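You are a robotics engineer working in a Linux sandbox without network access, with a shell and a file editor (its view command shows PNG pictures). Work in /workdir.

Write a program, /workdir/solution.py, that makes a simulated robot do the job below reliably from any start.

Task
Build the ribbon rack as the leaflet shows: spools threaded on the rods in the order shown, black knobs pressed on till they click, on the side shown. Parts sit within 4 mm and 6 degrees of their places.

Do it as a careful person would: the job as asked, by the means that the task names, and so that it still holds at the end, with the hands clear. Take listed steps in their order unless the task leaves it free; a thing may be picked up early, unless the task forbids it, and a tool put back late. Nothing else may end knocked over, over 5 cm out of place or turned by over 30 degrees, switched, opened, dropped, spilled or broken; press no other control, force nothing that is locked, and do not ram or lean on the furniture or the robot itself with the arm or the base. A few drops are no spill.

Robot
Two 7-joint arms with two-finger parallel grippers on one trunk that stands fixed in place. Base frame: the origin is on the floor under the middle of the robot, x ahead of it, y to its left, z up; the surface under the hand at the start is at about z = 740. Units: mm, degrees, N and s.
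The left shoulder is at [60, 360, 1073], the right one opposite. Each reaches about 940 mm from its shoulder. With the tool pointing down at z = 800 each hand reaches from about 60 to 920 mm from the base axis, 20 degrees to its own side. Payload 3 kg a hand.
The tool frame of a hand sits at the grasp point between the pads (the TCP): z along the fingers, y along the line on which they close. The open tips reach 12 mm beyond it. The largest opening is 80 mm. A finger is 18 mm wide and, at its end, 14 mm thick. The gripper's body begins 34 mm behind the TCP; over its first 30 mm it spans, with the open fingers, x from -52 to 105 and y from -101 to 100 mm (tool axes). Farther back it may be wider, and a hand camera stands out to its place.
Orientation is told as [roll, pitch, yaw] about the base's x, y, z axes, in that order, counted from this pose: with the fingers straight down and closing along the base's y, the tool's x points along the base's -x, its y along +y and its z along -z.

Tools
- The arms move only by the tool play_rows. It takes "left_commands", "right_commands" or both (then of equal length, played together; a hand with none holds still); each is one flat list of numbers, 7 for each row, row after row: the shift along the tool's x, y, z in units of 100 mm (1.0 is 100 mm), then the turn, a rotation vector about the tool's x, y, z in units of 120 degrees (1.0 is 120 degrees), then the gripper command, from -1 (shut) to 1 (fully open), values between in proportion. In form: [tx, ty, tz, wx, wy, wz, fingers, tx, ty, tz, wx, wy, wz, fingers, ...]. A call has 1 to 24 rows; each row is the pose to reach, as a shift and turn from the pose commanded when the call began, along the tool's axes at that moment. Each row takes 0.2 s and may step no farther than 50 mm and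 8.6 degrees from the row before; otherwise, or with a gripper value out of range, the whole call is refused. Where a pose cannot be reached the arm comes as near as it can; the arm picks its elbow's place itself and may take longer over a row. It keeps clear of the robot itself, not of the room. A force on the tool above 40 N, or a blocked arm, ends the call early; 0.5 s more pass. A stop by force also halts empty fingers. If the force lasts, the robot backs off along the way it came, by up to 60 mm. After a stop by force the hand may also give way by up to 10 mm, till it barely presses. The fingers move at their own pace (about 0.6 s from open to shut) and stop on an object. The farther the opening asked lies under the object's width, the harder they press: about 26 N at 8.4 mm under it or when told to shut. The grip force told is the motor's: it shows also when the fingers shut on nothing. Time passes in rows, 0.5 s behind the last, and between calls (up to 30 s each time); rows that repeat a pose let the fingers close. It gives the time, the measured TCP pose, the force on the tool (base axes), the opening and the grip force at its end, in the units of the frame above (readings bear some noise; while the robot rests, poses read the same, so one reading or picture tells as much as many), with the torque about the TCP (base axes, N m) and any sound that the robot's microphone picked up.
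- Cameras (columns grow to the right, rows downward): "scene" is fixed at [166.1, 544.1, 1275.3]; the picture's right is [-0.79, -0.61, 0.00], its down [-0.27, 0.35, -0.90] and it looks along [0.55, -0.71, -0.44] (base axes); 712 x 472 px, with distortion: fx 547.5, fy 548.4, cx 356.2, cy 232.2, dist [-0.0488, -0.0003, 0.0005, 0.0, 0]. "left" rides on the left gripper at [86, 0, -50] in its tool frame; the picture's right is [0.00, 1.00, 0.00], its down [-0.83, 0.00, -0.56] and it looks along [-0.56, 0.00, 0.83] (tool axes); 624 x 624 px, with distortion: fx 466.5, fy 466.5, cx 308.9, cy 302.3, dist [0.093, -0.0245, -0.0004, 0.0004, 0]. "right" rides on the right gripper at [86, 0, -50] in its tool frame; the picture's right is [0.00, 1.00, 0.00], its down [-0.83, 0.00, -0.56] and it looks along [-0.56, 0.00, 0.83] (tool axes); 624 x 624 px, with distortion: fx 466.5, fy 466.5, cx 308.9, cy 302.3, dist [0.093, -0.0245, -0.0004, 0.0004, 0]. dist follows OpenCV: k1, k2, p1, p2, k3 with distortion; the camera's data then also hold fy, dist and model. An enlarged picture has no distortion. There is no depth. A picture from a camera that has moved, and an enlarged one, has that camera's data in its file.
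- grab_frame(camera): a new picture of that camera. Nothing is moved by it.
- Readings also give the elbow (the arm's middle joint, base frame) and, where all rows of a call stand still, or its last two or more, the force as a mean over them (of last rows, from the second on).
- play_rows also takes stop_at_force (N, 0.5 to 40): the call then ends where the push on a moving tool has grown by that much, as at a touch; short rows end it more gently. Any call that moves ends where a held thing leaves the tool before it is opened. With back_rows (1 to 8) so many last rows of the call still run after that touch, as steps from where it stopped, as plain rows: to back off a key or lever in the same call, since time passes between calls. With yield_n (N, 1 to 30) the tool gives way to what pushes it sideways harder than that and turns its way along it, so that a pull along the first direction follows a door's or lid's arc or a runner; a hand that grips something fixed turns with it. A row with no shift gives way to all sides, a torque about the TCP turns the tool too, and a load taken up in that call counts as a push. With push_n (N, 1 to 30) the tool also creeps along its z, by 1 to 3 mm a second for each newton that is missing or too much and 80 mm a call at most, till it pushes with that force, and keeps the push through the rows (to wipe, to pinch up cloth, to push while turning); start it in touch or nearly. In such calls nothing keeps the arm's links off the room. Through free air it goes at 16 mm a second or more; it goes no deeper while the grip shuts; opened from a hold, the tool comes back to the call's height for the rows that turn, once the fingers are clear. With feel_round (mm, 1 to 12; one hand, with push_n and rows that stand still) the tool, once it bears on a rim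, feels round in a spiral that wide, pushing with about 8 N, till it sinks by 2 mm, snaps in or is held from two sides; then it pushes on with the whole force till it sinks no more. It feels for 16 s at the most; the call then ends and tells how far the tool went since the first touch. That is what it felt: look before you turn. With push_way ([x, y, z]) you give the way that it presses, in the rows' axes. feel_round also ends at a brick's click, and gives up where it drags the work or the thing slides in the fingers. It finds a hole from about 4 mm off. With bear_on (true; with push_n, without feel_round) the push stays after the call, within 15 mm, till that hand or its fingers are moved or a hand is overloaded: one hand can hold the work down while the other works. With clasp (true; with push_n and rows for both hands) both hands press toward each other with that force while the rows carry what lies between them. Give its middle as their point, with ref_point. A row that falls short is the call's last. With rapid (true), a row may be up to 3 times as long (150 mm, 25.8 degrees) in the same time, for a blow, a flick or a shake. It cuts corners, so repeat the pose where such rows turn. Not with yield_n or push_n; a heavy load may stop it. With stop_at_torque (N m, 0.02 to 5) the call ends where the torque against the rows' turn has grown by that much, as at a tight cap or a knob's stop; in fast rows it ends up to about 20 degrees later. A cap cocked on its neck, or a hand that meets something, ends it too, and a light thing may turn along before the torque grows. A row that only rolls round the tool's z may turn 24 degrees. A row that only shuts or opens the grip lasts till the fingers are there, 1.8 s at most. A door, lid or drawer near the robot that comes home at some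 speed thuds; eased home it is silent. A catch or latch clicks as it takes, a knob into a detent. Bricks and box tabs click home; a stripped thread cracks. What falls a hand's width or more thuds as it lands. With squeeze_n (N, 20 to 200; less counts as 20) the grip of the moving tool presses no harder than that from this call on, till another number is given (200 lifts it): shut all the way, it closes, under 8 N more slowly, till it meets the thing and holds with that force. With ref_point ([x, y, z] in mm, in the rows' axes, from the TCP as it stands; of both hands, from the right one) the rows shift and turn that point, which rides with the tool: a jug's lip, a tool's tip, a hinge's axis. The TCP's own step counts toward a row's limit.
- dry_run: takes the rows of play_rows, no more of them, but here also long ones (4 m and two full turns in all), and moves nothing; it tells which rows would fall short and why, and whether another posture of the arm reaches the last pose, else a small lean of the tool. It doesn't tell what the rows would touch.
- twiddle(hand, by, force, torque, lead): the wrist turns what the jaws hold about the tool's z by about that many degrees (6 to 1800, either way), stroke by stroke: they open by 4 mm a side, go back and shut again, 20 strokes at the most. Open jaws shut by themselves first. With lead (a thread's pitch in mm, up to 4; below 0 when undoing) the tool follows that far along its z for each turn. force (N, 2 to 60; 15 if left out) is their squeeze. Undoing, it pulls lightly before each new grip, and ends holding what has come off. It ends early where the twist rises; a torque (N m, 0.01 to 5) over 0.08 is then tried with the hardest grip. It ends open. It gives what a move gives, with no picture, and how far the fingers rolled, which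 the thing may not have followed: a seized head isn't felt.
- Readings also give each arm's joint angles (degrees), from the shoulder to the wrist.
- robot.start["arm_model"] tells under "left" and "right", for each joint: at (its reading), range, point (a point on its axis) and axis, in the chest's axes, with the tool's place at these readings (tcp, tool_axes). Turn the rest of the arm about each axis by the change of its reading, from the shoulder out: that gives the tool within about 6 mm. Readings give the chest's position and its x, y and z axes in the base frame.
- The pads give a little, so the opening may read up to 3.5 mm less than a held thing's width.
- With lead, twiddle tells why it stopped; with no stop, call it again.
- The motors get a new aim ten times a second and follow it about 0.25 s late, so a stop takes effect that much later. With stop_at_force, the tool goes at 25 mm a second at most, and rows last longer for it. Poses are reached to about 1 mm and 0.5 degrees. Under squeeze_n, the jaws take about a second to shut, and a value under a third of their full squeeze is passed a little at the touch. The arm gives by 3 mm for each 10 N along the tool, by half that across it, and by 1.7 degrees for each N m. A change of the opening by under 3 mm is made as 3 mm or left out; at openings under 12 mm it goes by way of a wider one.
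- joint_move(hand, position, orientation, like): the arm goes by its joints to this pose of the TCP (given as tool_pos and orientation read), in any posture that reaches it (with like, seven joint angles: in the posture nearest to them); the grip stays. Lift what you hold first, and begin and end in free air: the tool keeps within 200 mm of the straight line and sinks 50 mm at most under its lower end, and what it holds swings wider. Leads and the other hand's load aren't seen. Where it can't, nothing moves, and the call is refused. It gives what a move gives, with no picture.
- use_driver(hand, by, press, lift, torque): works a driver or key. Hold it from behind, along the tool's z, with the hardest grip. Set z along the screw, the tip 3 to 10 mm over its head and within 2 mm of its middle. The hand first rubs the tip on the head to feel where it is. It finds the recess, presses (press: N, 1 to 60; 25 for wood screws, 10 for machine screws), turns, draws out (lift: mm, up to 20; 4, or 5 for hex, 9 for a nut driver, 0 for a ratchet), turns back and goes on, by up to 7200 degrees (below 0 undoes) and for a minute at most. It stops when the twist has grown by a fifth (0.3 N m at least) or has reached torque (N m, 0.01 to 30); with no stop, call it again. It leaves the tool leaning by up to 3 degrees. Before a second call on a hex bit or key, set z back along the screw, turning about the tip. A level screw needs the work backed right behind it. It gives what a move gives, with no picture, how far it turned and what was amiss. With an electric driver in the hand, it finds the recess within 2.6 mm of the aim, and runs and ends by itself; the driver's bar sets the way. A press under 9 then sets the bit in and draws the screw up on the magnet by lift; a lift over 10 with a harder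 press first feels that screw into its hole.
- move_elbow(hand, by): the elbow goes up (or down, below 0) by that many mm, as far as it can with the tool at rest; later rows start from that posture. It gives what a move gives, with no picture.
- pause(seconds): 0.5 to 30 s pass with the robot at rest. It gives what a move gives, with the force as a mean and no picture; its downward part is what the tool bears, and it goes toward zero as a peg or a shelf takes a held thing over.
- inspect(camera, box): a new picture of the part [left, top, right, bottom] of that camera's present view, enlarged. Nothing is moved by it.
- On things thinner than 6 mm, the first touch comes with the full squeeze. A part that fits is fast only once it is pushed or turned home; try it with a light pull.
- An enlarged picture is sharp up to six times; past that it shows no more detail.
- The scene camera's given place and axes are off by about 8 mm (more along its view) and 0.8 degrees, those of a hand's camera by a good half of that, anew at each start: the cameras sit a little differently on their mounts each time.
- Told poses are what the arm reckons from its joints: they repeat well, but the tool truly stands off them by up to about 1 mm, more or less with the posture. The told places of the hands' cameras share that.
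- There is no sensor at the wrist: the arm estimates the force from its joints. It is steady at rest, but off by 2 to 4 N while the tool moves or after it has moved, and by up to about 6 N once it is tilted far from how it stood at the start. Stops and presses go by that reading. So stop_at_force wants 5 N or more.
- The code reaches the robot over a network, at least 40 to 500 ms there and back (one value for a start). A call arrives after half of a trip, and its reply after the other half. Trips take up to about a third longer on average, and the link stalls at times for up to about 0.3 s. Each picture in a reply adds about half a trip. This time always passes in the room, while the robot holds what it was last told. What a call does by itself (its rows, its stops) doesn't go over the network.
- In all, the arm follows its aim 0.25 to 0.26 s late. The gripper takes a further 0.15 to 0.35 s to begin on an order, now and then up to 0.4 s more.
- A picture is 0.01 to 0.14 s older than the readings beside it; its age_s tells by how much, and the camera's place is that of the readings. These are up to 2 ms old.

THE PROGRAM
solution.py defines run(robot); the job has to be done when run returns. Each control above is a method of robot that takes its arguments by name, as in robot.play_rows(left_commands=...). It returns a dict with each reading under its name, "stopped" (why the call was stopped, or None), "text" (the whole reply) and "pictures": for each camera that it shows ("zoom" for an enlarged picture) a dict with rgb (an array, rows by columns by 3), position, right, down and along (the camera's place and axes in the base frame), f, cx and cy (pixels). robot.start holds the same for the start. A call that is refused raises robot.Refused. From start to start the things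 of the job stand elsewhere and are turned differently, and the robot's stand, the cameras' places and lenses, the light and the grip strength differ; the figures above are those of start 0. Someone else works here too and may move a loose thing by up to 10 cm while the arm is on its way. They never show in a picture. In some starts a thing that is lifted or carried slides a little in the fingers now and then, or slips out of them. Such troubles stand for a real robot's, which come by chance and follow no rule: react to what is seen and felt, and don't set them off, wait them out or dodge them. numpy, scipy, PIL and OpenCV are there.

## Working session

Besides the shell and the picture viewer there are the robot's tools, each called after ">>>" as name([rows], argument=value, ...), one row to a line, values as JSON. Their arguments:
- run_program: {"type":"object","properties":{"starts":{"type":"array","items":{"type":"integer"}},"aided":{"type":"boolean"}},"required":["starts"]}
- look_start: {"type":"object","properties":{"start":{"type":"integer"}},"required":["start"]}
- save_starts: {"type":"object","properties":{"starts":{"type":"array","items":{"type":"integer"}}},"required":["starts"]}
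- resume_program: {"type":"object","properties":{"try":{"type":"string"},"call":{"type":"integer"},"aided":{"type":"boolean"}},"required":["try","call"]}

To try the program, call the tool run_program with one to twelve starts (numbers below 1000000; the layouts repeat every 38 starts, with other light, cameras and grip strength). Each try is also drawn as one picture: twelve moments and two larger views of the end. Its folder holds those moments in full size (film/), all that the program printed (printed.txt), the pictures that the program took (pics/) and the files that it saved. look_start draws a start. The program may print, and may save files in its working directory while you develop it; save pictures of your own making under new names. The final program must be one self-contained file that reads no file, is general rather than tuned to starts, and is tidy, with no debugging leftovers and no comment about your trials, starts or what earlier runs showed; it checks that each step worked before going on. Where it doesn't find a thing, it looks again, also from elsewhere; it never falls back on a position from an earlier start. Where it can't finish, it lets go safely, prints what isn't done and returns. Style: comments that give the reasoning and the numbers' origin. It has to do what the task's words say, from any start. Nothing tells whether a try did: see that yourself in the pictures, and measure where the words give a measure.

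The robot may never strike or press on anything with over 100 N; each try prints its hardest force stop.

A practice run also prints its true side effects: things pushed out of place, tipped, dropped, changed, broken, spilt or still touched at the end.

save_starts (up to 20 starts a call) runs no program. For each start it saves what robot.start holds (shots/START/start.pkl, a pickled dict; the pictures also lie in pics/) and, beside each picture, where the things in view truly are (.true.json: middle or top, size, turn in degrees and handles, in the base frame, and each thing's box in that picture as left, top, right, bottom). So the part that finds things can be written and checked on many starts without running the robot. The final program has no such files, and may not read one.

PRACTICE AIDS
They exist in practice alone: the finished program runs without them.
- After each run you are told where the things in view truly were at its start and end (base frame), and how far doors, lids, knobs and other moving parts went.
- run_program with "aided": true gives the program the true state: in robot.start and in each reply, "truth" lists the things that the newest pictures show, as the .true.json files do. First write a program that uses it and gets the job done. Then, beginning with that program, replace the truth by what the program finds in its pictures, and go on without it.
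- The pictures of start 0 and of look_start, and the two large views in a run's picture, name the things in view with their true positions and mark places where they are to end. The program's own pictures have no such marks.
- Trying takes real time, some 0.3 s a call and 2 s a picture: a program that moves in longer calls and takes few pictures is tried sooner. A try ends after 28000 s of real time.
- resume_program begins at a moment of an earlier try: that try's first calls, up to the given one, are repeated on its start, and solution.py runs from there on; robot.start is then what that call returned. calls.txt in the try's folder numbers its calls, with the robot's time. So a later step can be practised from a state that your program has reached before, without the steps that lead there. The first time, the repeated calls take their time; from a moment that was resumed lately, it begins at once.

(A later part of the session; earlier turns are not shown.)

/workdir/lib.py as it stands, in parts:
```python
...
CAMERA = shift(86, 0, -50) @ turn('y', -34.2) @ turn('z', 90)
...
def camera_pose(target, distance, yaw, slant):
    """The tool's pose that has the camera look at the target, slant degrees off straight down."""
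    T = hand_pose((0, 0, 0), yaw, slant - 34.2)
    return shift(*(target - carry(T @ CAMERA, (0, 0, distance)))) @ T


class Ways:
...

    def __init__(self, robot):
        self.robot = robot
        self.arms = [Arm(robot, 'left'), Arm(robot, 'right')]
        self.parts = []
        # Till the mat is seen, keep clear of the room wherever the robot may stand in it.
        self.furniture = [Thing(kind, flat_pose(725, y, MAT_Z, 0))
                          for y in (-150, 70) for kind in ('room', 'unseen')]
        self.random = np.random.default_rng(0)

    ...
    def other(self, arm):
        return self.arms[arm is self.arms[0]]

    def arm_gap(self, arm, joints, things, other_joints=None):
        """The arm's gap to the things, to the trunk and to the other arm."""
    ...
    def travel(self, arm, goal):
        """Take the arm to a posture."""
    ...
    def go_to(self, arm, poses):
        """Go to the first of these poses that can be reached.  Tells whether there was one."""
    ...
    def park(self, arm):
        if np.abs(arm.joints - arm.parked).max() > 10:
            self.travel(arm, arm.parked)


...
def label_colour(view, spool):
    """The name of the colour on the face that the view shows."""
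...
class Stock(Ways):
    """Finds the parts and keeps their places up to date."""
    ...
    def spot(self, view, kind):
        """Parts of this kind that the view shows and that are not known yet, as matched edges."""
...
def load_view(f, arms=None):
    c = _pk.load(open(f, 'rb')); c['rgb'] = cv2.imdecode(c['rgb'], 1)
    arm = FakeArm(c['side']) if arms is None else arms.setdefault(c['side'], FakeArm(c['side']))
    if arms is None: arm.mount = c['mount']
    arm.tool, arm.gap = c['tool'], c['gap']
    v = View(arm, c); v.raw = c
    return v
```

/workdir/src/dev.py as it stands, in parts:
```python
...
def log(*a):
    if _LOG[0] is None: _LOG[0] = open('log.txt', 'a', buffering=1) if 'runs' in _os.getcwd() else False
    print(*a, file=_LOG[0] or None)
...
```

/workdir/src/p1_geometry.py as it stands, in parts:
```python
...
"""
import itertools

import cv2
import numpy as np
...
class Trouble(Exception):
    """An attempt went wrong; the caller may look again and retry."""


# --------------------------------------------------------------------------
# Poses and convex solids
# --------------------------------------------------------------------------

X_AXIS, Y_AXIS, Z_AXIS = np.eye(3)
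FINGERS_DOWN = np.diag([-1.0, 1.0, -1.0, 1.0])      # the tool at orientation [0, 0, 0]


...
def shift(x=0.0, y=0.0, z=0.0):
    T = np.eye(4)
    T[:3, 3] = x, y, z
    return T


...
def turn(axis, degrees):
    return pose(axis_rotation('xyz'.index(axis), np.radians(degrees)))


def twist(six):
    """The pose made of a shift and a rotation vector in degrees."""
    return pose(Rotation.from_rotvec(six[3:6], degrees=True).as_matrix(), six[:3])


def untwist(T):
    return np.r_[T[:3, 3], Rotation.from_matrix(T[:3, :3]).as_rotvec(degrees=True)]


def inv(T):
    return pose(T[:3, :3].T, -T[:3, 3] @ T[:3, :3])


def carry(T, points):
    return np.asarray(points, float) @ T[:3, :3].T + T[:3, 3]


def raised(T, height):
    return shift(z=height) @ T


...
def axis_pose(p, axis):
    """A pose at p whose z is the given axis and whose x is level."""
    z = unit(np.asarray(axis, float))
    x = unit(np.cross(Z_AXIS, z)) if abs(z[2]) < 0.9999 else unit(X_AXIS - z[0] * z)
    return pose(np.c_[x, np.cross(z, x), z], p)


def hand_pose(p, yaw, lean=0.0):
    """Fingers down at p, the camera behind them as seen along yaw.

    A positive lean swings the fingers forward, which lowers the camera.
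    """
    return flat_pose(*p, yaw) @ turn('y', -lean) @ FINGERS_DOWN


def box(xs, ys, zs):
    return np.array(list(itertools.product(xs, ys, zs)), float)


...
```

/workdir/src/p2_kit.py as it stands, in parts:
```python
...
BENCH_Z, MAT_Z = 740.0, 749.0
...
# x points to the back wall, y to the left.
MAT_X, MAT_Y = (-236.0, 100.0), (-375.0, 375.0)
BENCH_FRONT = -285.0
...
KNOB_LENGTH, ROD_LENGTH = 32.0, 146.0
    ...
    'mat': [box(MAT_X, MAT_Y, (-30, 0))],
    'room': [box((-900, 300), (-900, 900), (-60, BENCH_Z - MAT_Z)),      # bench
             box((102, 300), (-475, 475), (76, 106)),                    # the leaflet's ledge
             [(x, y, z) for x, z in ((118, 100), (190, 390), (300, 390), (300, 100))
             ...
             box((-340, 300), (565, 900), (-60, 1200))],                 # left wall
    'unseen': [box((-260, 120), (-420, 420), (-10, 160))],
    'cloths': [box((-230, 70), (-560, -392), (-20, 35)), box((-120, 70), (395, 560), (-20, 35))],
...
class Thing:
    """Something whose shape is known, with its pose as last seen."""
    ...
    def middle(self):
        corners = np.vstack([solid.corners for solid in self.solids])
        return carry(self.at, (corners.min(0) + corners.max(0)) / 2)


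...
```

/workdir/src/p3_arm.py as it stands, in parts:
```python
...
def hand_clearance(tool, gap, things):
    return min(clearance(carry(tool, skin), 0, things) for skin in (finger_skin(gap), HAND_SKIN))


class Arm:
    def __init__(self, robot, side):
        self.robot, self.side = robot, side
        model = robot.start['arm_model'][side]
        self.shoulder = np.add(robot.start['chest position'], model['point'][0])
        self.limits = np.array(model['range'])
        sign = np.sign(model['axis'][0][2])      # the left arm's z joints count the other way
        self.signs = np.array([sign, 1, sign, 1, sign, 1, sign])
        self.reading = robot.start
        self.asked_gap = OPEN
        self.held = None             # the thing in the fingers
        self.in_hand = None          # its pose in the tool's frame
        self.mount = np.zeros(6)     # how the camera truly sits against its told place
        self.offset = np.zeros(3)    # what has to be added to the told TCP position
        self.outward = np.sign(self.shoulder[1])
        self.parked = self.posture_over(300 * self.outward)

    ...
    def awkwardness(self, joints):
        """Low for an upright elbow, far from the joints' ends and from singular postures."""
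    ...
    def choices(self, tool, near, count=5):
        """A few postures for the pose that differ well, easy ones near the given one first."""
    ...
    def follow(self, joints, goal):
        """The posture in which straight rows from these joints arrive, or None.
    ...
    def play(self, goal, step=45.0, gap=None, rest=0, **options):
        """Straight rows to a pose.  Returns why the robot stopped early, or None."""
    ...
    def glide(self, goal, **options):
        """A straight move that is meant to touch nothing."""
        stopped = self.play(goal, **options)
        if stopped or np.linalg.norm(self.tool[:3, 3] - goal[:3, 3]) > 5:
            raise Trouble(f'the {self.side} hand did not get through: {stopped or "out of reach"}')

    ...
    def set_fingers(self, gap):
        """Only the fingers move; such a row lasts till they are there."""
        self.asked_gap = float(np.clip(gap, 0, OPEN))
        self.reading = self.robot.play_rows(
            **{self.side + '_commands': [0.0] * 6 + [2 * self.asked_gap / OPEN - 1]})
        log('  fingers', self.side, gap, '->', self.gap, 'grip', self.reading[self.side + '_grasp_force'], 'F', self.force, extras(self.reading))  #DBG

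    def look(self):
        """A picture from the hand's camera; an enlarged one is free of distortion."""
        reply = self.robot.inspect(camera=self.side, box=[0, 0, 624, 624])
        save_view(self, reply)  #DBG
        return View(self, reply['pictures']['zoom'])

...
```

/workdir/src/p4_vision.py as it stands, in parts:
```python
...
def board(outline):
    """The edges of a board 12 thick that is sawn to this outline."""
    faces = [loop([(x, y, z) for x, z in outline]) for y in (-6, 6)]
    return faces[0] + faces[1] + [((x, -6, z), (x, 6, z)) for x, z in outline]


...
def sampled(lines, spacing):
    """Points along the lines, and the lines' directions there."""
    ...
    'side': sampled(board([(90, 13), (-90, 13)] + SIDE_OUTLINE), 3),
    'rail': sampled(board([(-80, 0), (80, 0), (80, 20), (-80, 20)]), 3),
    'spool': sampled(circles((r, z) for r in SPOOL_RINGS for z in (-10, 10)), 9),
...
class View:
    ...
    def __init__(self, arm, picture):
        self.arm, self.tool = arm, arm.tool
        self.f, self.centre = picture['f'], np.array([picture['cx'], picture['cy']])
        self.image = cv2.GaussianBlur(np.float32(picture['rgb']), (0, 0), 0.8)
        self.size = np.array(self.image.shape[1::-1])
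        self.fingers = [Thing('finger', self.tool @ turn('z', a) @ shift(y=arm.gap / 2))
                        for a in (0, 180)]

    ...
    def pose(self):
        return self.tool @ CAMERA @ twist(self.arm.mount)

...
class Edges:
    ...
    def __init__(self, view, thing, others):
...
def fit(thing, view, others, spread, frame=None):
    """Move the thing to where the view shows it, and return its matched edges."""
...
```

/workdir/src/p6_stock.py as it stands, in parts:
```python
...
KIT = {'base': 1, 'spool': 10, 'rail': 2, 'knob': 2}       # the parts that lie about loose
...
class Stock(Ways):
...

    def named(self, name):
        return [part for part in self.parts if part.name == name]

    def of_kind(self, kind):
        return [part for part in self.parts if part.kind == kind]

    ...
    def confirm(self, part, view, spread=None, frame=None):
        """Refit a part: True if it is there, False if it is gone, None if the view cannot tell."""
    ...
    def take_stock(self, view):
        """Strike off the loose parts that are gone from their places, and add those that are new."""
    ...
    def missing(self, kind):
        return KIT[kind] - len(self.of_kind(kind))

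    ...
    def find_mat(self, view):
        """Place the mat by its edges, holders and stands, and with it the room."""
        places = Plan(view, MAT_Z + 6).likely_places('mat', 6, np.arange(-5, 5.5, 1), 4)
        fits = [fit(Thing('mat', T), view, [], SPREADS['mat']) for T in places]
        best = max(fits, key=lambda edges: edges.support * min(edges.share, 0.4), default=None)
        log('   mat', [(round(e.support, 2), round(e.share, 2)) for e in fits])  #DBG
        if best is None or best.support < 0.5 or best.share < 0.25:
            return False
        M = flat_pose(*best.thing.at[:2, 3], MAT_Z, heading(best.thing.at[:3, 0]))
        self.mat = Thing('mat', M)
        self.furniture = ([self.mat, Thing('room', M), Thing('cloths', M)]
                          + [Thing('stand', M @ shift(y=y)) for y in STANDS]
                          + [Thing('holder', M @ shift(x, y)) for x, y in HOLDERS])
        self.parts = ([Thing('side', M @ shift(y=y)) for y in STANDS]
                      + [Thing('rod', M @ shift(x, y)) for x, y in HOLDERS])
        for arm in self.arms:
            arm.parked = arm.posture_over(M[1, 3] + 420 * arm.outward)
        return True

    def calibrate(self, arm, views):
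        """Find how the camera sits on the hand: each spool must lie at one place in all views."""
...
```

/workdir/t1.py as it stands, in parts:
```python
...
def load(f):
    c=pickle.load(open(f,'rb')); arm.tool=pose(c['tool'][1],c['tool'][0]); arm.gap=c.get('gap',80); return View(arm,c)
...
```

View /workdir/v/a.png

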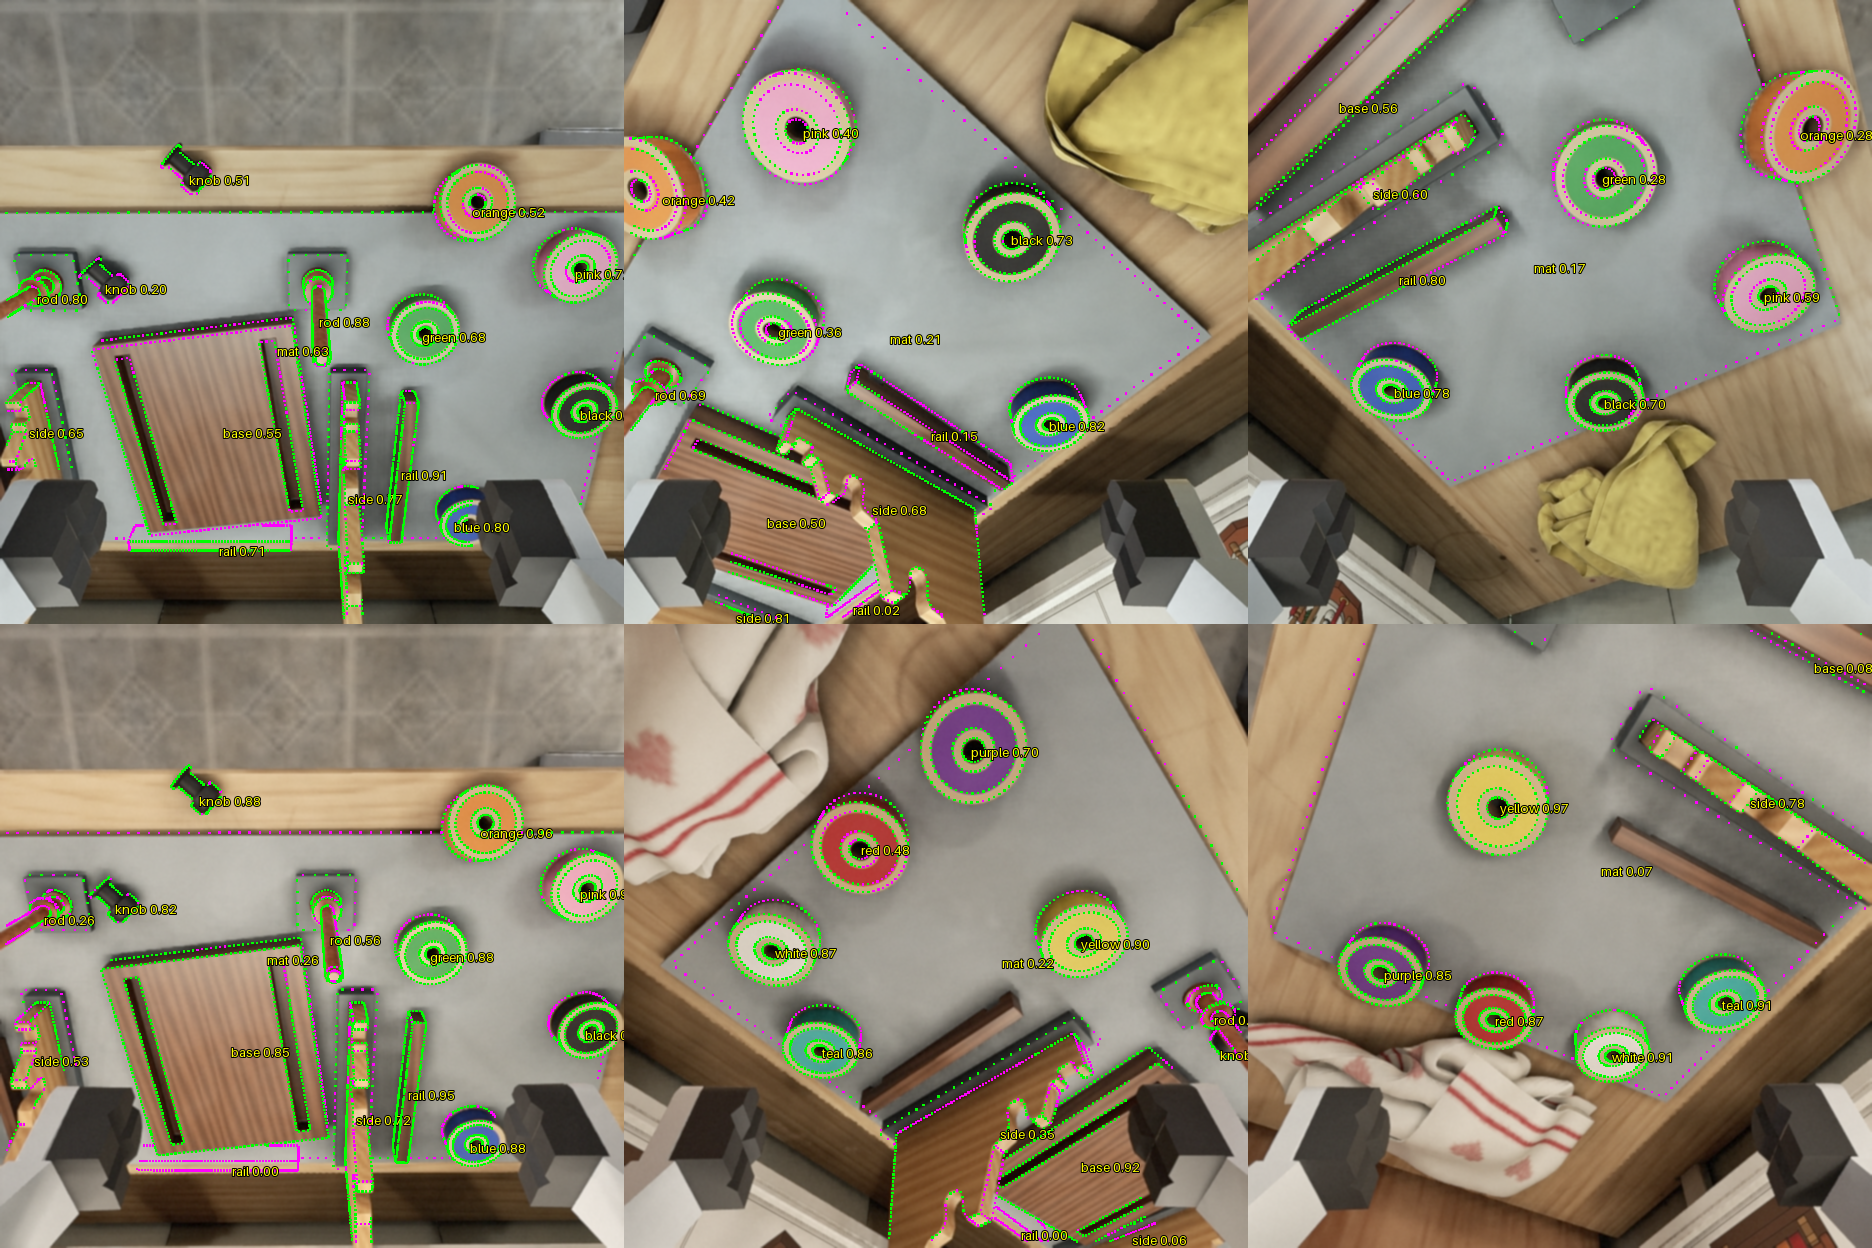

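```bash
cd /workdir && grep ratio v/o.txt | sort | awk '{print $2,$3,$4}' | tr '\n' ' ' | cut -c1-1500; python3 - <<'E'
s=open('/workdir/src/p4_vision.py').read()
s=s.replace("""    'rail': sampled(board([(-80, 0), (80, 0), (80, 20), (-80, 20)]), 3),""","""    # Long straight edges are everywhere, so a rail's ends count threefold.
    'rail': sampled([line for line in board([(-80, 0), (80, 0), (80, 20), (-80, 20)])
                     for _ in range(3 if line[0][0] == line[1][0] else 1)], 3),""")
open('/workdir/src/p4_vision.py','w').write(s)
s=open('/workdir/src/p2_kit.py').read()
s=s.replace("""    'room': [box((-900, 300), (-900, 900), (-60, BENCH_Z - MAT_Z)),      # bench
             box((102""","""    'bench': [box((-900, 300), (-900, 900), (-60, BENCH_Z - MAT_Z))],
    'room': [box((102""")
s=s.replace("MAT_X, MAT_Y = (-236.0, 100.0), (-375.0, 375.0)","MAT_X, MAT_Y = (-236.0, 103.0), (-377.0, 377.0)")
s=s.replace("'unseen': [box((-260, 120), (-420, 420), (-10, 160))]","'unseen': [box((-260, 120), (-420, 420), (-60, 160))]")
open('/workdir/src/p2_kit.py','w').write(s)
s=open('/workdir/src/p6_stock.py').read()
s=s.replace("([self.mat, Thing('room', M), Thing('cloths', M)]","([self.mat] + [Thing(kind, M) for kind in ('bench', 'room', 'cloths')]")
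s=s.rstrip()+'''

    def viewpoints(self, arm):
        """Poses that show the middle of the mat, and the arm's own half from several sides."""
        side = arm.outward
        return [[camera_pose(carry(self.mat.at, (x - back, side * y, 0)), distance, side * yaw, slant)
                 for back in (0, 30, 60)]
                for x, y, distance, yaw, slant in ((-135, 20, 390, 0, 20), (-80, 270, 350, 0, 24),
                                                   (-70, 270, 330, -50, 30), (-70, 270, 320, 60, 30),
                                                   (-100, 280, 230, 20, 20))]

    def first_look(self):
        """Find the mat, set up both cameras and take stock."""
        left, right = self.arms
        for arm, x, y in ((left, 640, -40), (right, 640, -40), (left, 660, 60), (right, 660, -140)):
            if self.go_to(arm, [camera_pose(np.array([x, y, MAT_Z]), 410, 0, 20)]):
                if self.find_mat(arm.look()):
                    break
        else:
            raise Trouble('the mat with the kit is nowhere to be seen')
        views = {}
        for arm in (arm, self.other(arm)):
            views[arm] = [arm.look() for poses in self.viewpoints(arm) if self.go_to(arm, poses)]
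            if not self.calibrate(arm, views[arm]):
                raise Trouble(f'the {arm.side} camera sees too few spools to be set up')
        self.find_mat(views[arm][0])
        for view in views[left] + views[right]:
            self.take_stock(view)

    def look_round(self, kind, first=None):
        """Look over the whole mat again, till no part of this kind is missing."""
        for arm in sorted(self.arms, key=lambda arm: arm is not first):
            for poses in self.viewpoints(arm):
                if self.missing(kind) and self.go_to(arm, poses):
                    self.take_stock(arm.look())


'''
s=s.replace('''        return KIT[kind] - len(self.of_kind(kind))''','''        return KIT[kind] - len(self.of_kind(kind)) - self.built_in[kind]''')
s=s.replace('''    def named(self, name):''','''    def __init__(self, robot):
        super().__init__(robot)
        self.mat = None
        self.built_in = dict.fromkeys(KIT, 0)      # parts that went into a loaded rod

    def named(self, name):''')
open('/workdir/src/p6_stock.py','w').write(s)
E
cat > src/p7_handling.py <<'E'
# --------------------------------------------------------------------------
# Picking up and putting down
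# --------------------------------------------------------------------------

HOVER = 75.0        # this far back from a grip, the camera looks right at it
TOUCH = 10.0        # N; well over what the arm's force reading errs by while it moves
WIDTHS = {'side': 12, 'rail': 12, 'spool': 56, 'knob': 24, 'loaded rod': 56}

# tool: the hand's pose in the part's frame.  Grips of one family leave the same ways of
# putting the part down.
Grip = namedtuple('Grip', 'cost tool opening family')
# Postures at a part: drawn back along the fingers, and lifted straight up.
Station = namedtuple('Station', 'cost back above')


def blend(start, goal, share):
    return start @ twist(share * untwist(inv(start) @ goal))


class Handling(Stock):
    """Chooses grips, and carries parts without losing track of how they lie in the fingers."""

    def station(self, arm, part, at, grip, rise):
        """Can the arm grip the part at this pose, coming along the fingers, and lift it?"""
        tool, things = at @ grip.tool, self.things(part)
        ends = tool @ shift(z=-HOVER), raised(tool, rise)
        ground = [thing for thing in things if thing.kind in ('mat', 'bench')]
        rest = [thing for thing in things if thing not in ground]
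        if hand_clearance(tool, grip.opening, ground + [Thing(part.kind, at)]) < 1.5:
            return None
        postures = list(arm.choices(tool, arm.joints, 3))
        gap = 15.0
        for end in ends if postures else ():
            for share in (0, 0.2, 0.4, 0.7, 1):
                gap = min(gap, hand_clearance(blend(tool, end, share), grip.opening, rest))
                if gap < 2:
                    return None
        for joints in postures:
            way = [arm.follow(joints, end) for end in ends]
            if all(q is not None and self.arm_gap(arm, q, things, self.other(arm).parked) > 8
                   for q in [joints] + way):
                cost = np.mean([arm.awkwardness(q) for q in [joints] + way]) + 3 * (1 - gap / 15) ** 2
                return Station(cost, *way)
        return None

    def best_place(self, arm, part, grip, places, rise):
        """The easiest of the places (cost, pose) for a part so held, as (cost, pose, station)."""
        best = (np.inf, None, None)
        for cost, at in sorted(places, key=lambda place: place[0]):
            if cost > best[0] - 0.3:
                break
            station = self.station(arm, part, at, grip, rise)
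            if station and cost + station.cost < best[0]:
                best = (cost + station.cost, at, station)
        return best

    def best_grip(self, part, grips, places, rise, arms=None):
        """The easiest way to take the part to one of the places, as (cost, arm, grip, station)."""
        best, placing = (np.inf, None, None, None), {}
        for grip in sorted(grips, key=lambda grip: grip.cost):
            for arm in arms or self.arms:
                cost = grip.cost + placing.get((arm, grip.family), 0)
                station = cost < best[0] - 0.3 and self.station(arm, part, part.at, grip, LIFT)
                if station:
                    if (arm, grip.family) not in placing:
                        placing[arm, grip.family] = self.best_place(arm, part, grip, places, rise)[0]
                    cost = grip.cost + station.cost + placing[arm, grip.family]
                    if cost < best[0]:
                        best = (cost, arm, grip, station)
        return best

    def pick(self, part, grips, places, rise):
        """Take the part so that it can go to one of the places; returns the arm that has it."""
        arm = None
        for _ in range(4):
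            cost, arm, grip, station = self.best_grip(part, grips(part), places, rise)
            if arm is None:
                raise OutOfReach(f'no grip takes the {part.name} to its place')
            log('pick', part.name, arm.side, 'cost', round(cost, 2), 'grip', grip.family, untwist(grip.tool).round(), 't', arm.reading['t'])  #DBG
            self.park(self.other(arm))
            if abs(arm.gap - grip.opening) > 3:
                arm.set_fingers(grip.opening)
            self.travel(arm, station.back)
            # Someone may have moved things meanwhile.
            view, planned = arm.look(), part.at @ grip.tool
            there = self.confirm(part, view)
            self.take_stock(view)
            if not there or part not in self.parts:
                self.lose(part)
                raise Trouble(f'the {part.name} is not where it was')
            if (np.abs(untwist(inv(planned) @ part.at @ grip.tool)).max() < 8
                    and self.station(arm, part, part.at, grip, LIFT)):
                break
        else:
            raise Trouble(f'the {part.name} does not keep still')
        tool = part.at @ grip.tool
        arm.glide(tool @ shift(z=-45), step=30)
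        if arm.play(tool, stop_at_force=TOUCH, rest=1):
            arm.glide(arm.tool @ shift(z=-HOVER))
            raise Trouble(f'the fingers met something on their way to the {part.name}')
        arm.in_hand = inv(arm.tool) @ part.at
        arm.set_fingers(0)
        # The pads give, so the opening reads up to 3.5 mm under the width.
        if not -4.5 < arm.gap - grip_width(part, arm.in_hand) < 1.5:
            arm.set_fingers(grip.opening)
            arm.glide(arm.tool @ shift(z=-HOVER))
            raise Trouble(f'the fingers did not shut squarely on the {part.name}')
        arm.held, arm.grip = part, grip
        arm.glide(raised(arm.tool, LIFT), step=12)
        self.check_hold(arm, arm.look())
        return arm

    def lose(self, part):
        if part.kind in KIT and part in self.parts:
            self.parts.remove(part)

    def check_hold(self, arm, view):
        """See how the part lies in the fingers now; it may have slid or turned on the pads."""
        part = arm.held
        before = part.at = view.tool @ arm.in_hand
        if arm.gap < grip_width(part, arm.in_hand) - 5:
            raise Dropped(f'the {part.name} has slipped out of the fingers')
        for spread in ((2, 0.7, 2, 0.5, 2, 0.5), (7, 0.7, 7, 1, 12, 1)):
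            part.at = before
            edges = fit(part, view, [], spread, view.tool)
            log('   hold', part.name, 'support', round(edges.support, 2), 'share', round(edges.share, 2), 'moved', untwist(inv(view.tool) @ part.at @ inv(arm.in_hand)).round(2))  #DBG
            if edges.support > 0.5:
                arm.in_hand = inv(view.tool) @ part.at
                return
        part.at = before

    def bring(self, arm, places, rise):
        """Carry the held part to above the easiest of the places, and return that place."""
        grip = arm.grip._replace(tool=inv(arm.in_hand))
        _, at, station = self.best_place(arm, arm.held, grip, places, rise)
        if station is None:
            raise Trouble(f'as it lies in the fingers, the {arm.held.name} cannot reach its place')
        self.travel(arm, station.above)
        return at

    def let_go(self, arm):
        """Open the fingers as far as they were for the grip, and draw them back."""
        arm.held.at = arm.tool @ arm.in_hand
        arm.held = None
        arm.set_fingers(arm.grip.opening)
        arm.glide(arm.tool @ shift(z=-HOVER), step=15)


def grip_width(part, in_hand):
    """How wide the part is between the pads; a knob may be held by its two ends."""
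    return KNOB_LENGTH if part.kind == 'knob' and abs(in_hand[1, 2]) > 0.7 else WIDTHS[part.kind]


def side_grips(_):
    # Over the side's centre of gravity, on solid wood, with the palm clear of its tall end.
    return [Grip(abs(lean) / 15, hand_pose((13, 0, 93), 0, lean), 34, lean)
            for lean in (0, 10, 20, -10, -20, -30)]


def rail_grips(_):
    # The fingertips' corners stay 2 mm above the mat.
    return [Grip(abs(lean) / 20 + abs(x) / 25 + (opening < 26), hand_pose((x, 0, 2 + tip_depth(lean)), yaw, lean),
                 opening, (x, yaw, lean))
            for x in (0, 15, -15, 30, -30) for yaw in (0, 180) for lean in (0, -15, -30, -42, 15)
            for opening in (28, 20)]


def spool_grips(_):
    return [Grip(abs(lean) / 25 + (opening < 70), hand_pose((0, 0, tip_depth(lean) - 7.5), yaw, lean), opening, lean)
            for yaw in range(0, 360, 15) for lean in (0, 12, 22, -15, -30) for opening in (74, 65)]


def knob_grips(knob):
    """Across the head, from any angle to the knob's axis; round that axis, from above."""
    upright = axis_pose((0, 0, 0), knob.at[:3, 2])
    spins = [inv(pose(knob.at[:3, :3])) @ upright @ turn('z', 90 + spin)
             for spin in (range(0, 360, 30) if abs(knob.at[2, 2]) > 0.7 else (0, 180))]
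    return [Grip(abs(abs(angle) - 50) / 40 + (angle < 0) + (opening < 36),
                 spin @ shift(z=8) @ turn('y', -angle) @ shift(z=-6.5), opening, angle)
            for spin in spins for angle in range(-170, 181, 10) for opening in (40, 32)]


def tip_depth(lean):
    """How far the fingertips' lowest corner lies under the TCP."""
    return 12 * np.cos(np.radians(lean)) + 9 * abs(np.sin(np.radians(lean)))


E
python3 - <<'E'
s=open('/workdir/src/p1_geometry.py').read()
s=s.replace("import itertools\n","import itertools\nfrom collections import namedtuple\n")
s=s.replace('''may look again and retry."""
''','''may look again and retry."""


class OutOfReach(Trouble):
    """No grip serves; the part, or what it goes into, has to be moved first."""


class Dropped(Trouble):
    """A held part has left the fingers."""
''')
open('/workdir/src/p1_geometry.py','w').write(s)
s=open('/workdir/src/p7_handling.py').read()
s=s.replace("TOUCH = 10.0 ","LIFT = 35.0         # clears a stand, a holder and the parts that lie flat\nTOUCH = 10.0 ")
open('/workdir/src/p7_handling.py','w').write(s)
s=open('/workdir/src/p3_arm.py').read()
s=s.replace("""        self.in_hand = None          # its pose in the tool's frame
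""","""        self.in_hand = None          # its pose in the tool's frame
        self.grip = None             # the grip by which it was taken
""")
open('/workdir/src/p3_arm.py','w').write(s)
E
cat >> src/dev.py <<'E'

def checkpoint(w, name):
    robot = w.robot; n = robot._n
    w.robot = None
    for a in w.arms: a.robot = None; a.reading = {k: v for k, v in a.reading.items() if k != 'pictures'}
    _pk.dump(w.__dict__ | {'_dump': _plain(w)} if 0 else _plain(w), open(f'state_{name}.pkl', 'wb'))
    w.robot = robot
    for a in w.arms: a.robot = robot
    log('CHECKPOINT', name, 'call', n); print('checkpoint', name, 'call', n)
def _plain(w):
    import io
    class P(_pk.Pickler):
        def persistent_id(s, o):
            return o.__name__ if isinstance(o, type) and o.__name__ in globals() and o.__module__ == __name__ else None
    b = io.BytesIO(); P(b).dump(w.__dict__); return b.getvalue()
def restore(cls, robot, path):
    import io
    class U(_pk.Unpickler):
        def persistent_load(s, n): return globals()[n]
    w = cls.__new__(cls); w.__dict__.update(U(io.BytesIO(_pk.load(open(path, 'rb')))).load()); w.robot = robot
    for a in w.arms: a.robot = robot
    return w
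def truth_of(arm, word):
    r = arm.robot.grab_frame(camera=arm.side)
    return [(t['centre'], t['yaw'], t['tilt']) for t in r.get('truth') or [] if word in t['name']]
E
cat > x2.py <<'E'
def run(robot):
    w=Handling(robot)
    w.first_look()
    print([(p.name,p.middle.round().tolist()) for p in w.parts if p.kind in('base','rail','knob')],[w.missing(k) for k in KIT])
    checkpoint(w,'survey')
    arm=w.arms[1]
    for k in range(3):
        r=robot.pause(seconds=0.5); log(r['right_tool_pos'],r['right_orientation']); arm.reading=r; arm.look()
E
python3 build.py dev x2.py; python3 -c "import solution"
```

```text
[0.19 0.21 0.28] [0.19 0.22 0.28] [0.2 0.21 0.27] [0.2 0.21 0.27] [0.2 0.22 0.28] [0.2 0.22 0.28] [0.2 0.23 0.29] [0.2 0.23 0.29] [0.27 0.45 1.23] [0.27 0.45 1.23] [0.28 0.46 1.24] [0.28 0.46 1.24] [0.29 0.47 1.17] [0.29 0.47 1.17] [0.29 0.47 1.19] [0.3 0.93 1.19] [0.3 0.93 1.19] [0.3 0.94 1.19] [0.3 0.94 1.19] [0.35 0.82 0.55] [0.35 0.82 0.55] [0.36 0.83 0.56] [0.36 0.83 0.56] [0.37 0.83 0.56] [0.37 0.83 0.56] [0.37 0.84 0.57] [0.37 0.84 0.57] [0.51 0.31 1.08] [0.51 0.31 1.08] [0.53 0.32 1.11] [0.53 0.32 1.11] [0.88 0.27 0.36] [0.88 0.27 0.36] [0.89 0.28 0.37] [0.89 0.28 0.37] [1.07 0.74 0.47] [1.07 0.74 0.47] [1.07 0.74 0.47] [1.07 0.74 0.47] [1.07 0.75 0.48] [1.08 0.73 0.46] [1.08 0.73 0.46] [1.1 1.13 0.65] [1.1 1.13 0.65] [1.11 0.88 1.34] [1.11 0.88 1.34] [1.11 0.88 1.34] [1.11 1.15 0.65] [1.11 1.15 0.65] [1.12 0.86 1.37] [1.12 0.86 1.37] [1.12 0.87 1.35] [1.12 0.87 1.35] [1.12 0.88 1.33] [1.16 1.34 1.79] [1.16 1.34 1.79] [1.17 1.34 1.75] [1.17 1.34 1.76] 
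```

>>> run_program(starts=[2], aided=true)

```text
start 2: the program ran to its end; ended at 56 s after 34 calls; force stops 0; side effects: none; picture: runs/009_start2/film.png
truly, at the start (base frame, mm): ribbon rack base middle [765.0, -43.0, 758.0], turned -89.0 degrees; notched rack side middle [788.0, 95.0, 811.0], turned -89.0 degrees; cross rail middle [793.0, 147.0, 759.0], turned -1.0 degrees; ribbon rod middle [609.0, 65.0, 822.0], turned -89.0 degrees; small red ribbon spool middle [760.0, -301.0, 759.0], turned -89.0 degrees; small orange ribbon spool middle [715.0, 222.0, 759.0], turned 9.0 degrees; small yellow ribbon spool middle [633.0, -276.0, 759.0], turned 94.0 degrees; small green ribbon spool middle [610.0, 184.0, 759.0], turned 49.0 degrees; small teal ribbon spool middle [854.0, -300.0, 759.0], turned -89.0 degrees; notched rack side middle [792.0, -181.0, 811.0], turned -89.0 degrees; cross rail middle [797.0, -233.0, 759.0], turned 3.0 degrees; ribbon rod middle [611.0, -155.0, 822.0], turned -89.0 degrees; small blue ribbon spool middle [848.0, 216.0, 759.0], turned -89.0 degrees; small purple ribbon spool middle [650.0, -360.0, 759.0], turned 175.0 degrees; small pink ribbon spool middle [620.0, 286.0, 759.0], turned 92.0 degrees; small white ribbon spool middle [738.0, -389.0, 759.0], turned 124.0 degrees
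truly, at the end (base frame, mm): ribbon rack base middle [765.0, -43.0, 758.0], turned -89.0 degrees; notched rack side middle [788.0, 95.0, 811.0], turned -89.0 degrees; cross rail middle [793.0, 147.0, 759.0], turned -1.0 degrees; ribbon rod middle [609.0, 65.0, 822.0], turned -89.0 degrees; small red ribbon spool middle [760.0, -301.0, 759.0], turned -89.0 degrees; small orange ribbon spool middle [715.0, 222.0, 759.0], turned 9.0 degrees; small yellow ribbon spool middle [633.0, -276.0, 759.0], turned 94.0 degrees; small green ribbon spool middle [610.0, 184.0, 759.0], turned 49.0 degrees; small teal ribbon spool middle [854.0, -300.0, 759.0], turned -89.0 degrees; notched rack side middle [792.0, -181.0, 811.0], turned -89.0 degrees; cross rail middle [797.0, -233.0, 759.0], turned 3.0 degrees; ribbon rod middle [611.0, -155.0, 822.0], turned -89.0 degrees; small blue ribbon spool middle [848.0, 216.0, 759.0], turned -89.0 degrees; small purple ribbon spool middle [650.0, -360.0, 759.0], turned 175.0 degrees; small pink ribbon spool middle [620.0, 286.0, 759.0], turned 92.0 degrees; small white ribbon spool middle [738.0, -389.0, 759.0], turned 124.0 degrees
[('base', [764.0, -42.0, 758.0]), ('rail', [793.0, 148.0, 758.0]), ('knob', [595.0, -31.0, 760.0]), ('knob', [534.0, -1.0, 751.0]), ('rail', [547.0, 134.0, 759.0])] [0, 0, 0, 0]
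checkpoint survey call 29
```

```bash
cd /workdir; grep -v "ratio\|spot spool\|confirm\|swing" runs/009_start2/log.txt | cut -c1-200 | grep -v "view\|found [a-z]* .*0.0$"; cat > t3.py <<'E'
import sys,glob,time,pickle,json
import lib
from lib import *
lib.log=lambda *a:None
class R: pass
run=sys.argv[1]; s=int(run.split('start')[1])%38
r=R(); r.start=pickle.load(open('/workdir/shots/%d/start.pkl'%s,'rb'))
tr={t['name']:t['centre'] for c in ('scene','left','right') for t in json.load(open(f'shots/{s}/pics/000_{c}.true.json'))['things']}
for mode in (0,1,2):
    w=Stock(r); arms={}
    V=[load_view(f,arms) for f in sorted(glob.glob(run+'/v*.pkl'))]
    if mode==0:
        for v in V: c=v.raw; print(c['side'],(c['position']-(v.tool@CAMERA)[:3,3]).round(2), untwist(inv(v.tool@CAMERA)@pose(np.array([c['right'],c['down'],c['along']]).T))[3:].round(2))
    for v in V:
        c=v.raw; U,_,W=np.linalg.svd(np.array([c['right'],c['down'],c['along']]).T); T=pose(U@W,c['position'])@inv(CAMERA)
        if mode==1: v.tool=T
        if mode==2: v.tool=pose(T[:3,:3],v.tool[:3,3])
    V=V[:11]; w.find_mat(V[0])
    for side,a in arms.items():
        vs=[v for v in V[1:] if v.arm is a]; w.calibrate(a,vs)
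        S={}
        for v in vs:
            for e in w.spot(v,'spool'): S.setdefault(label_colour(v,e.thing),[]).append(e.thing.middle)
        dev=np.vstack([np.array(p)-np.mean(p,0) for p in S.values() if len(p)>2])
        err=np.array([np.mean(p,0)-tr[f'small {n} ribbon spool'] for n,p in S.items() if n!='black' and len(p)>2])
        print(mode,side,a.mount,'scatter',dev.std(0),'bias',err.mean(0))
E
python3 t3.py runs/009_start2
```

```text
   mat [(np.float32(0.73), np.float64(0.65)), (np.float32(0.53), np.float64(0.62)), (np.float32(0.54), np.float64(0.62)), (np.float32(0.62), np.float64(0.49))]
  calibrated left [-4.47 -1.23 -9.94  0.14 -0.34 -0.03] [0.18, 0.32, 0.5, 0.32, 0.29, 0.21, 0.54, 0.25, 0.33, 0.17, 0.23, 0.49, 0.27, 0.2, 0.33, 0.27, 0.3, 0.23, 0.19, 0.19, 0.41, 0.23]
  calibrated left [-4.47 -1.23 -9.94  0.14 -0.34 -0.03] [0.18, 0.32, 0.5, 0.32, 0.29, 0.21, 0.54, 0.25, 0.33, 0.17, 0.23, 0.49, 0.27, 0.2, 0.33, 0.27, 0.31, 0.23, 0.19, 0.19, 0.41, 0.23]
  calibrated right [-2.98  4.89  3.61  0.13 -0.09 -0.07] [0.56, 0.47, 0.29, 0.19, 0.33, 0.36, 0.22, 0.24, 0.42, 0.15, 0.37, 0.22, 0.37, 0.22, 0.43, 0.2, 0.45, 0.14, 0.51, 0.35, 0.42, 0.36]
  calibrated right [-2.98  4.89  3.61  0.13 -0.09 -0.07] [0.56, 0.47, 0.29, 0.19, 0.33, 0.36, 0.22, 0.24, 0.42, 0.15, 0.37, 0.22, 0.37, 0.22, 0.43, 0.2, 0.45, 0.14, 0.51, 0.35, 0.42, 0.36]
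   mat [(np.float32(0.67), np.float64(0.64)), (np.float32(0.59), np.float64(0.49)), (np.float32(0.66), np.float64(0.47)), (np.float32(0.47), np.float64(0.6))]
   spot base [764.4 -43.9 758.8] support 0.97 share 1.0 True
   found base [764.4 -43.9 758.8] 0.7
   spot rail [782.4 147.2 759.1] support 0.61 share 0.84 True
   spot rail [887.3  17.  758.4] support 0.49 share 0.64 False
   spot rail [557.7  93.5 759. ] support 0.57 share 1.0 False
   spot rail [506.6  84.8 759. ] support 0.52 share 1.0 False
   spot rail [887.  -81.7 759.1] support 0.44 share 0.73 False
   spot rail [886.7  11.4 759. ] support 0.49 share 0.74 False
   found rail [782.4 147.2 759.1] -1.1
   spot knob [594.8 -32.1 760.7] support 0.83 share 1.0 True
   spot knob [ 840.8 -279.   763.5] support 0.46 share 0.7 False
   spot knob [ 774.  -226.7  763.7] support 0.48 share 0.77 False
   spot knob [534.9  -1.9 751.6] support 0.84 share 1.0 True
   spot knob [ 733.2 -235.3  759.9] support 0.51 share 1.0 False
   spot knob [788.1 130.6 763.8] support 0.47 share 0.52 False
   found knob [594.8 -32.1 760.7] -30.3
   found knob [534.9  -1.9 751.6] 33.3
   spot rail [886.2 314.  758.9] support 0.47 share 0.72 False
   spot rail [778.9 158.5 758.5] support 0.42 share 0.98 False
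   spot rail [630.  322.8 759. ] support 0.43 share 0.96 False
   spot rail [898.2 213.2 759. ] support 0.6 share 0.92 False
   spot rail [546.6 134.1 759. ] support 0.63 share 0.96 True
   spot rail [898.1 226.2 759.1] support 0.62 share 0.93 True
   found rail [546.6 134.1 759. ] -89.2
CHECKPOINT survey call 29
[692.1, -313.1, 895.8] [-0.2, 14.2, -20.2]
[692.1, -313.1, 895.8] [-0.2, 14.2, -20.2]
[692.1, -313.1, 895.8] [-0.2, 14.2, -20.2]
left [ 0.58 -0.45 -0.09] [-0.01 -0.14 -0.13]
left [ 0.39  0.03 -0.49] [-0.1   0.01 -0.02]
left [ 1.17 -1.14 -0.87] [-0.01  0.06  0.08]
left [ 0.39 -0.5  -0.22] [-0.01  0.03 -0.16]
left [ 0.45 -0.51 -0.48] [ 0.09 -0.07 -0.05]
left [ 0.4  -0.36 -0.64] [-0.02 -0.11 -0.09]
right [-0.27 -0.44 -0.74] [-0.06 -0.02  0.01]
right [-0.61 -0.07 -0.44] [ 0.01 -0.06 -0.03]
right [-0.51 -0.49 -0.56] [ 0.03  0.02 -0.06]
right [-0.6  -0.39 -0.48] [-0.08  0.02 -0.03]
right [-0.33 -0.36 -0.79] [-0.12 -0.14  0.07]
right [-0.33 -0.52 -0.87] [-0.03 -0.01 -0.03]
right [-0.33 -0.52 -0.87] [-0.03 -0.01 -0.03]
right [-0.33 -0.52 -0.87] [-0.03 -0.   -0.03]
0 left [-4.47 -1.23 -9.94  0.14 -0.34 -0.03] scatter [0.24 0.44 0.42] bias [-0.19 -0.09 -0.07]
0 right [-2.98  4.89  3.61  0.13 -0.09 -0.07] scatter [0.29 0.41 0.55] bias [ 0.22  0.01 -0.14]
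1 left [-4.61 -0.63 -9.28  0.22 -0.34  0.01] scatter [0.17 0.3  0.37] bias [ 0.65 -0.91 -0.61]
1 right [-2.44  3.79  3.74 -0.09 -0.24  0.08] scatter [0.25 0.41 0.38] bias [-0.35 -0.87 -0.38]
2 left [-4.27 -1.35 -9.65  0.1  -0.38 -0.08] scatter [0.15 0.36 0.32] bias [ 0.18 -0.18 -0.23]
2 right [-2.85  4.55  3.91  0.07 -0.15 -0.02] scatter [0.27 0.46 0.49] bias [ 0.22 -0.44 -0.24]
```

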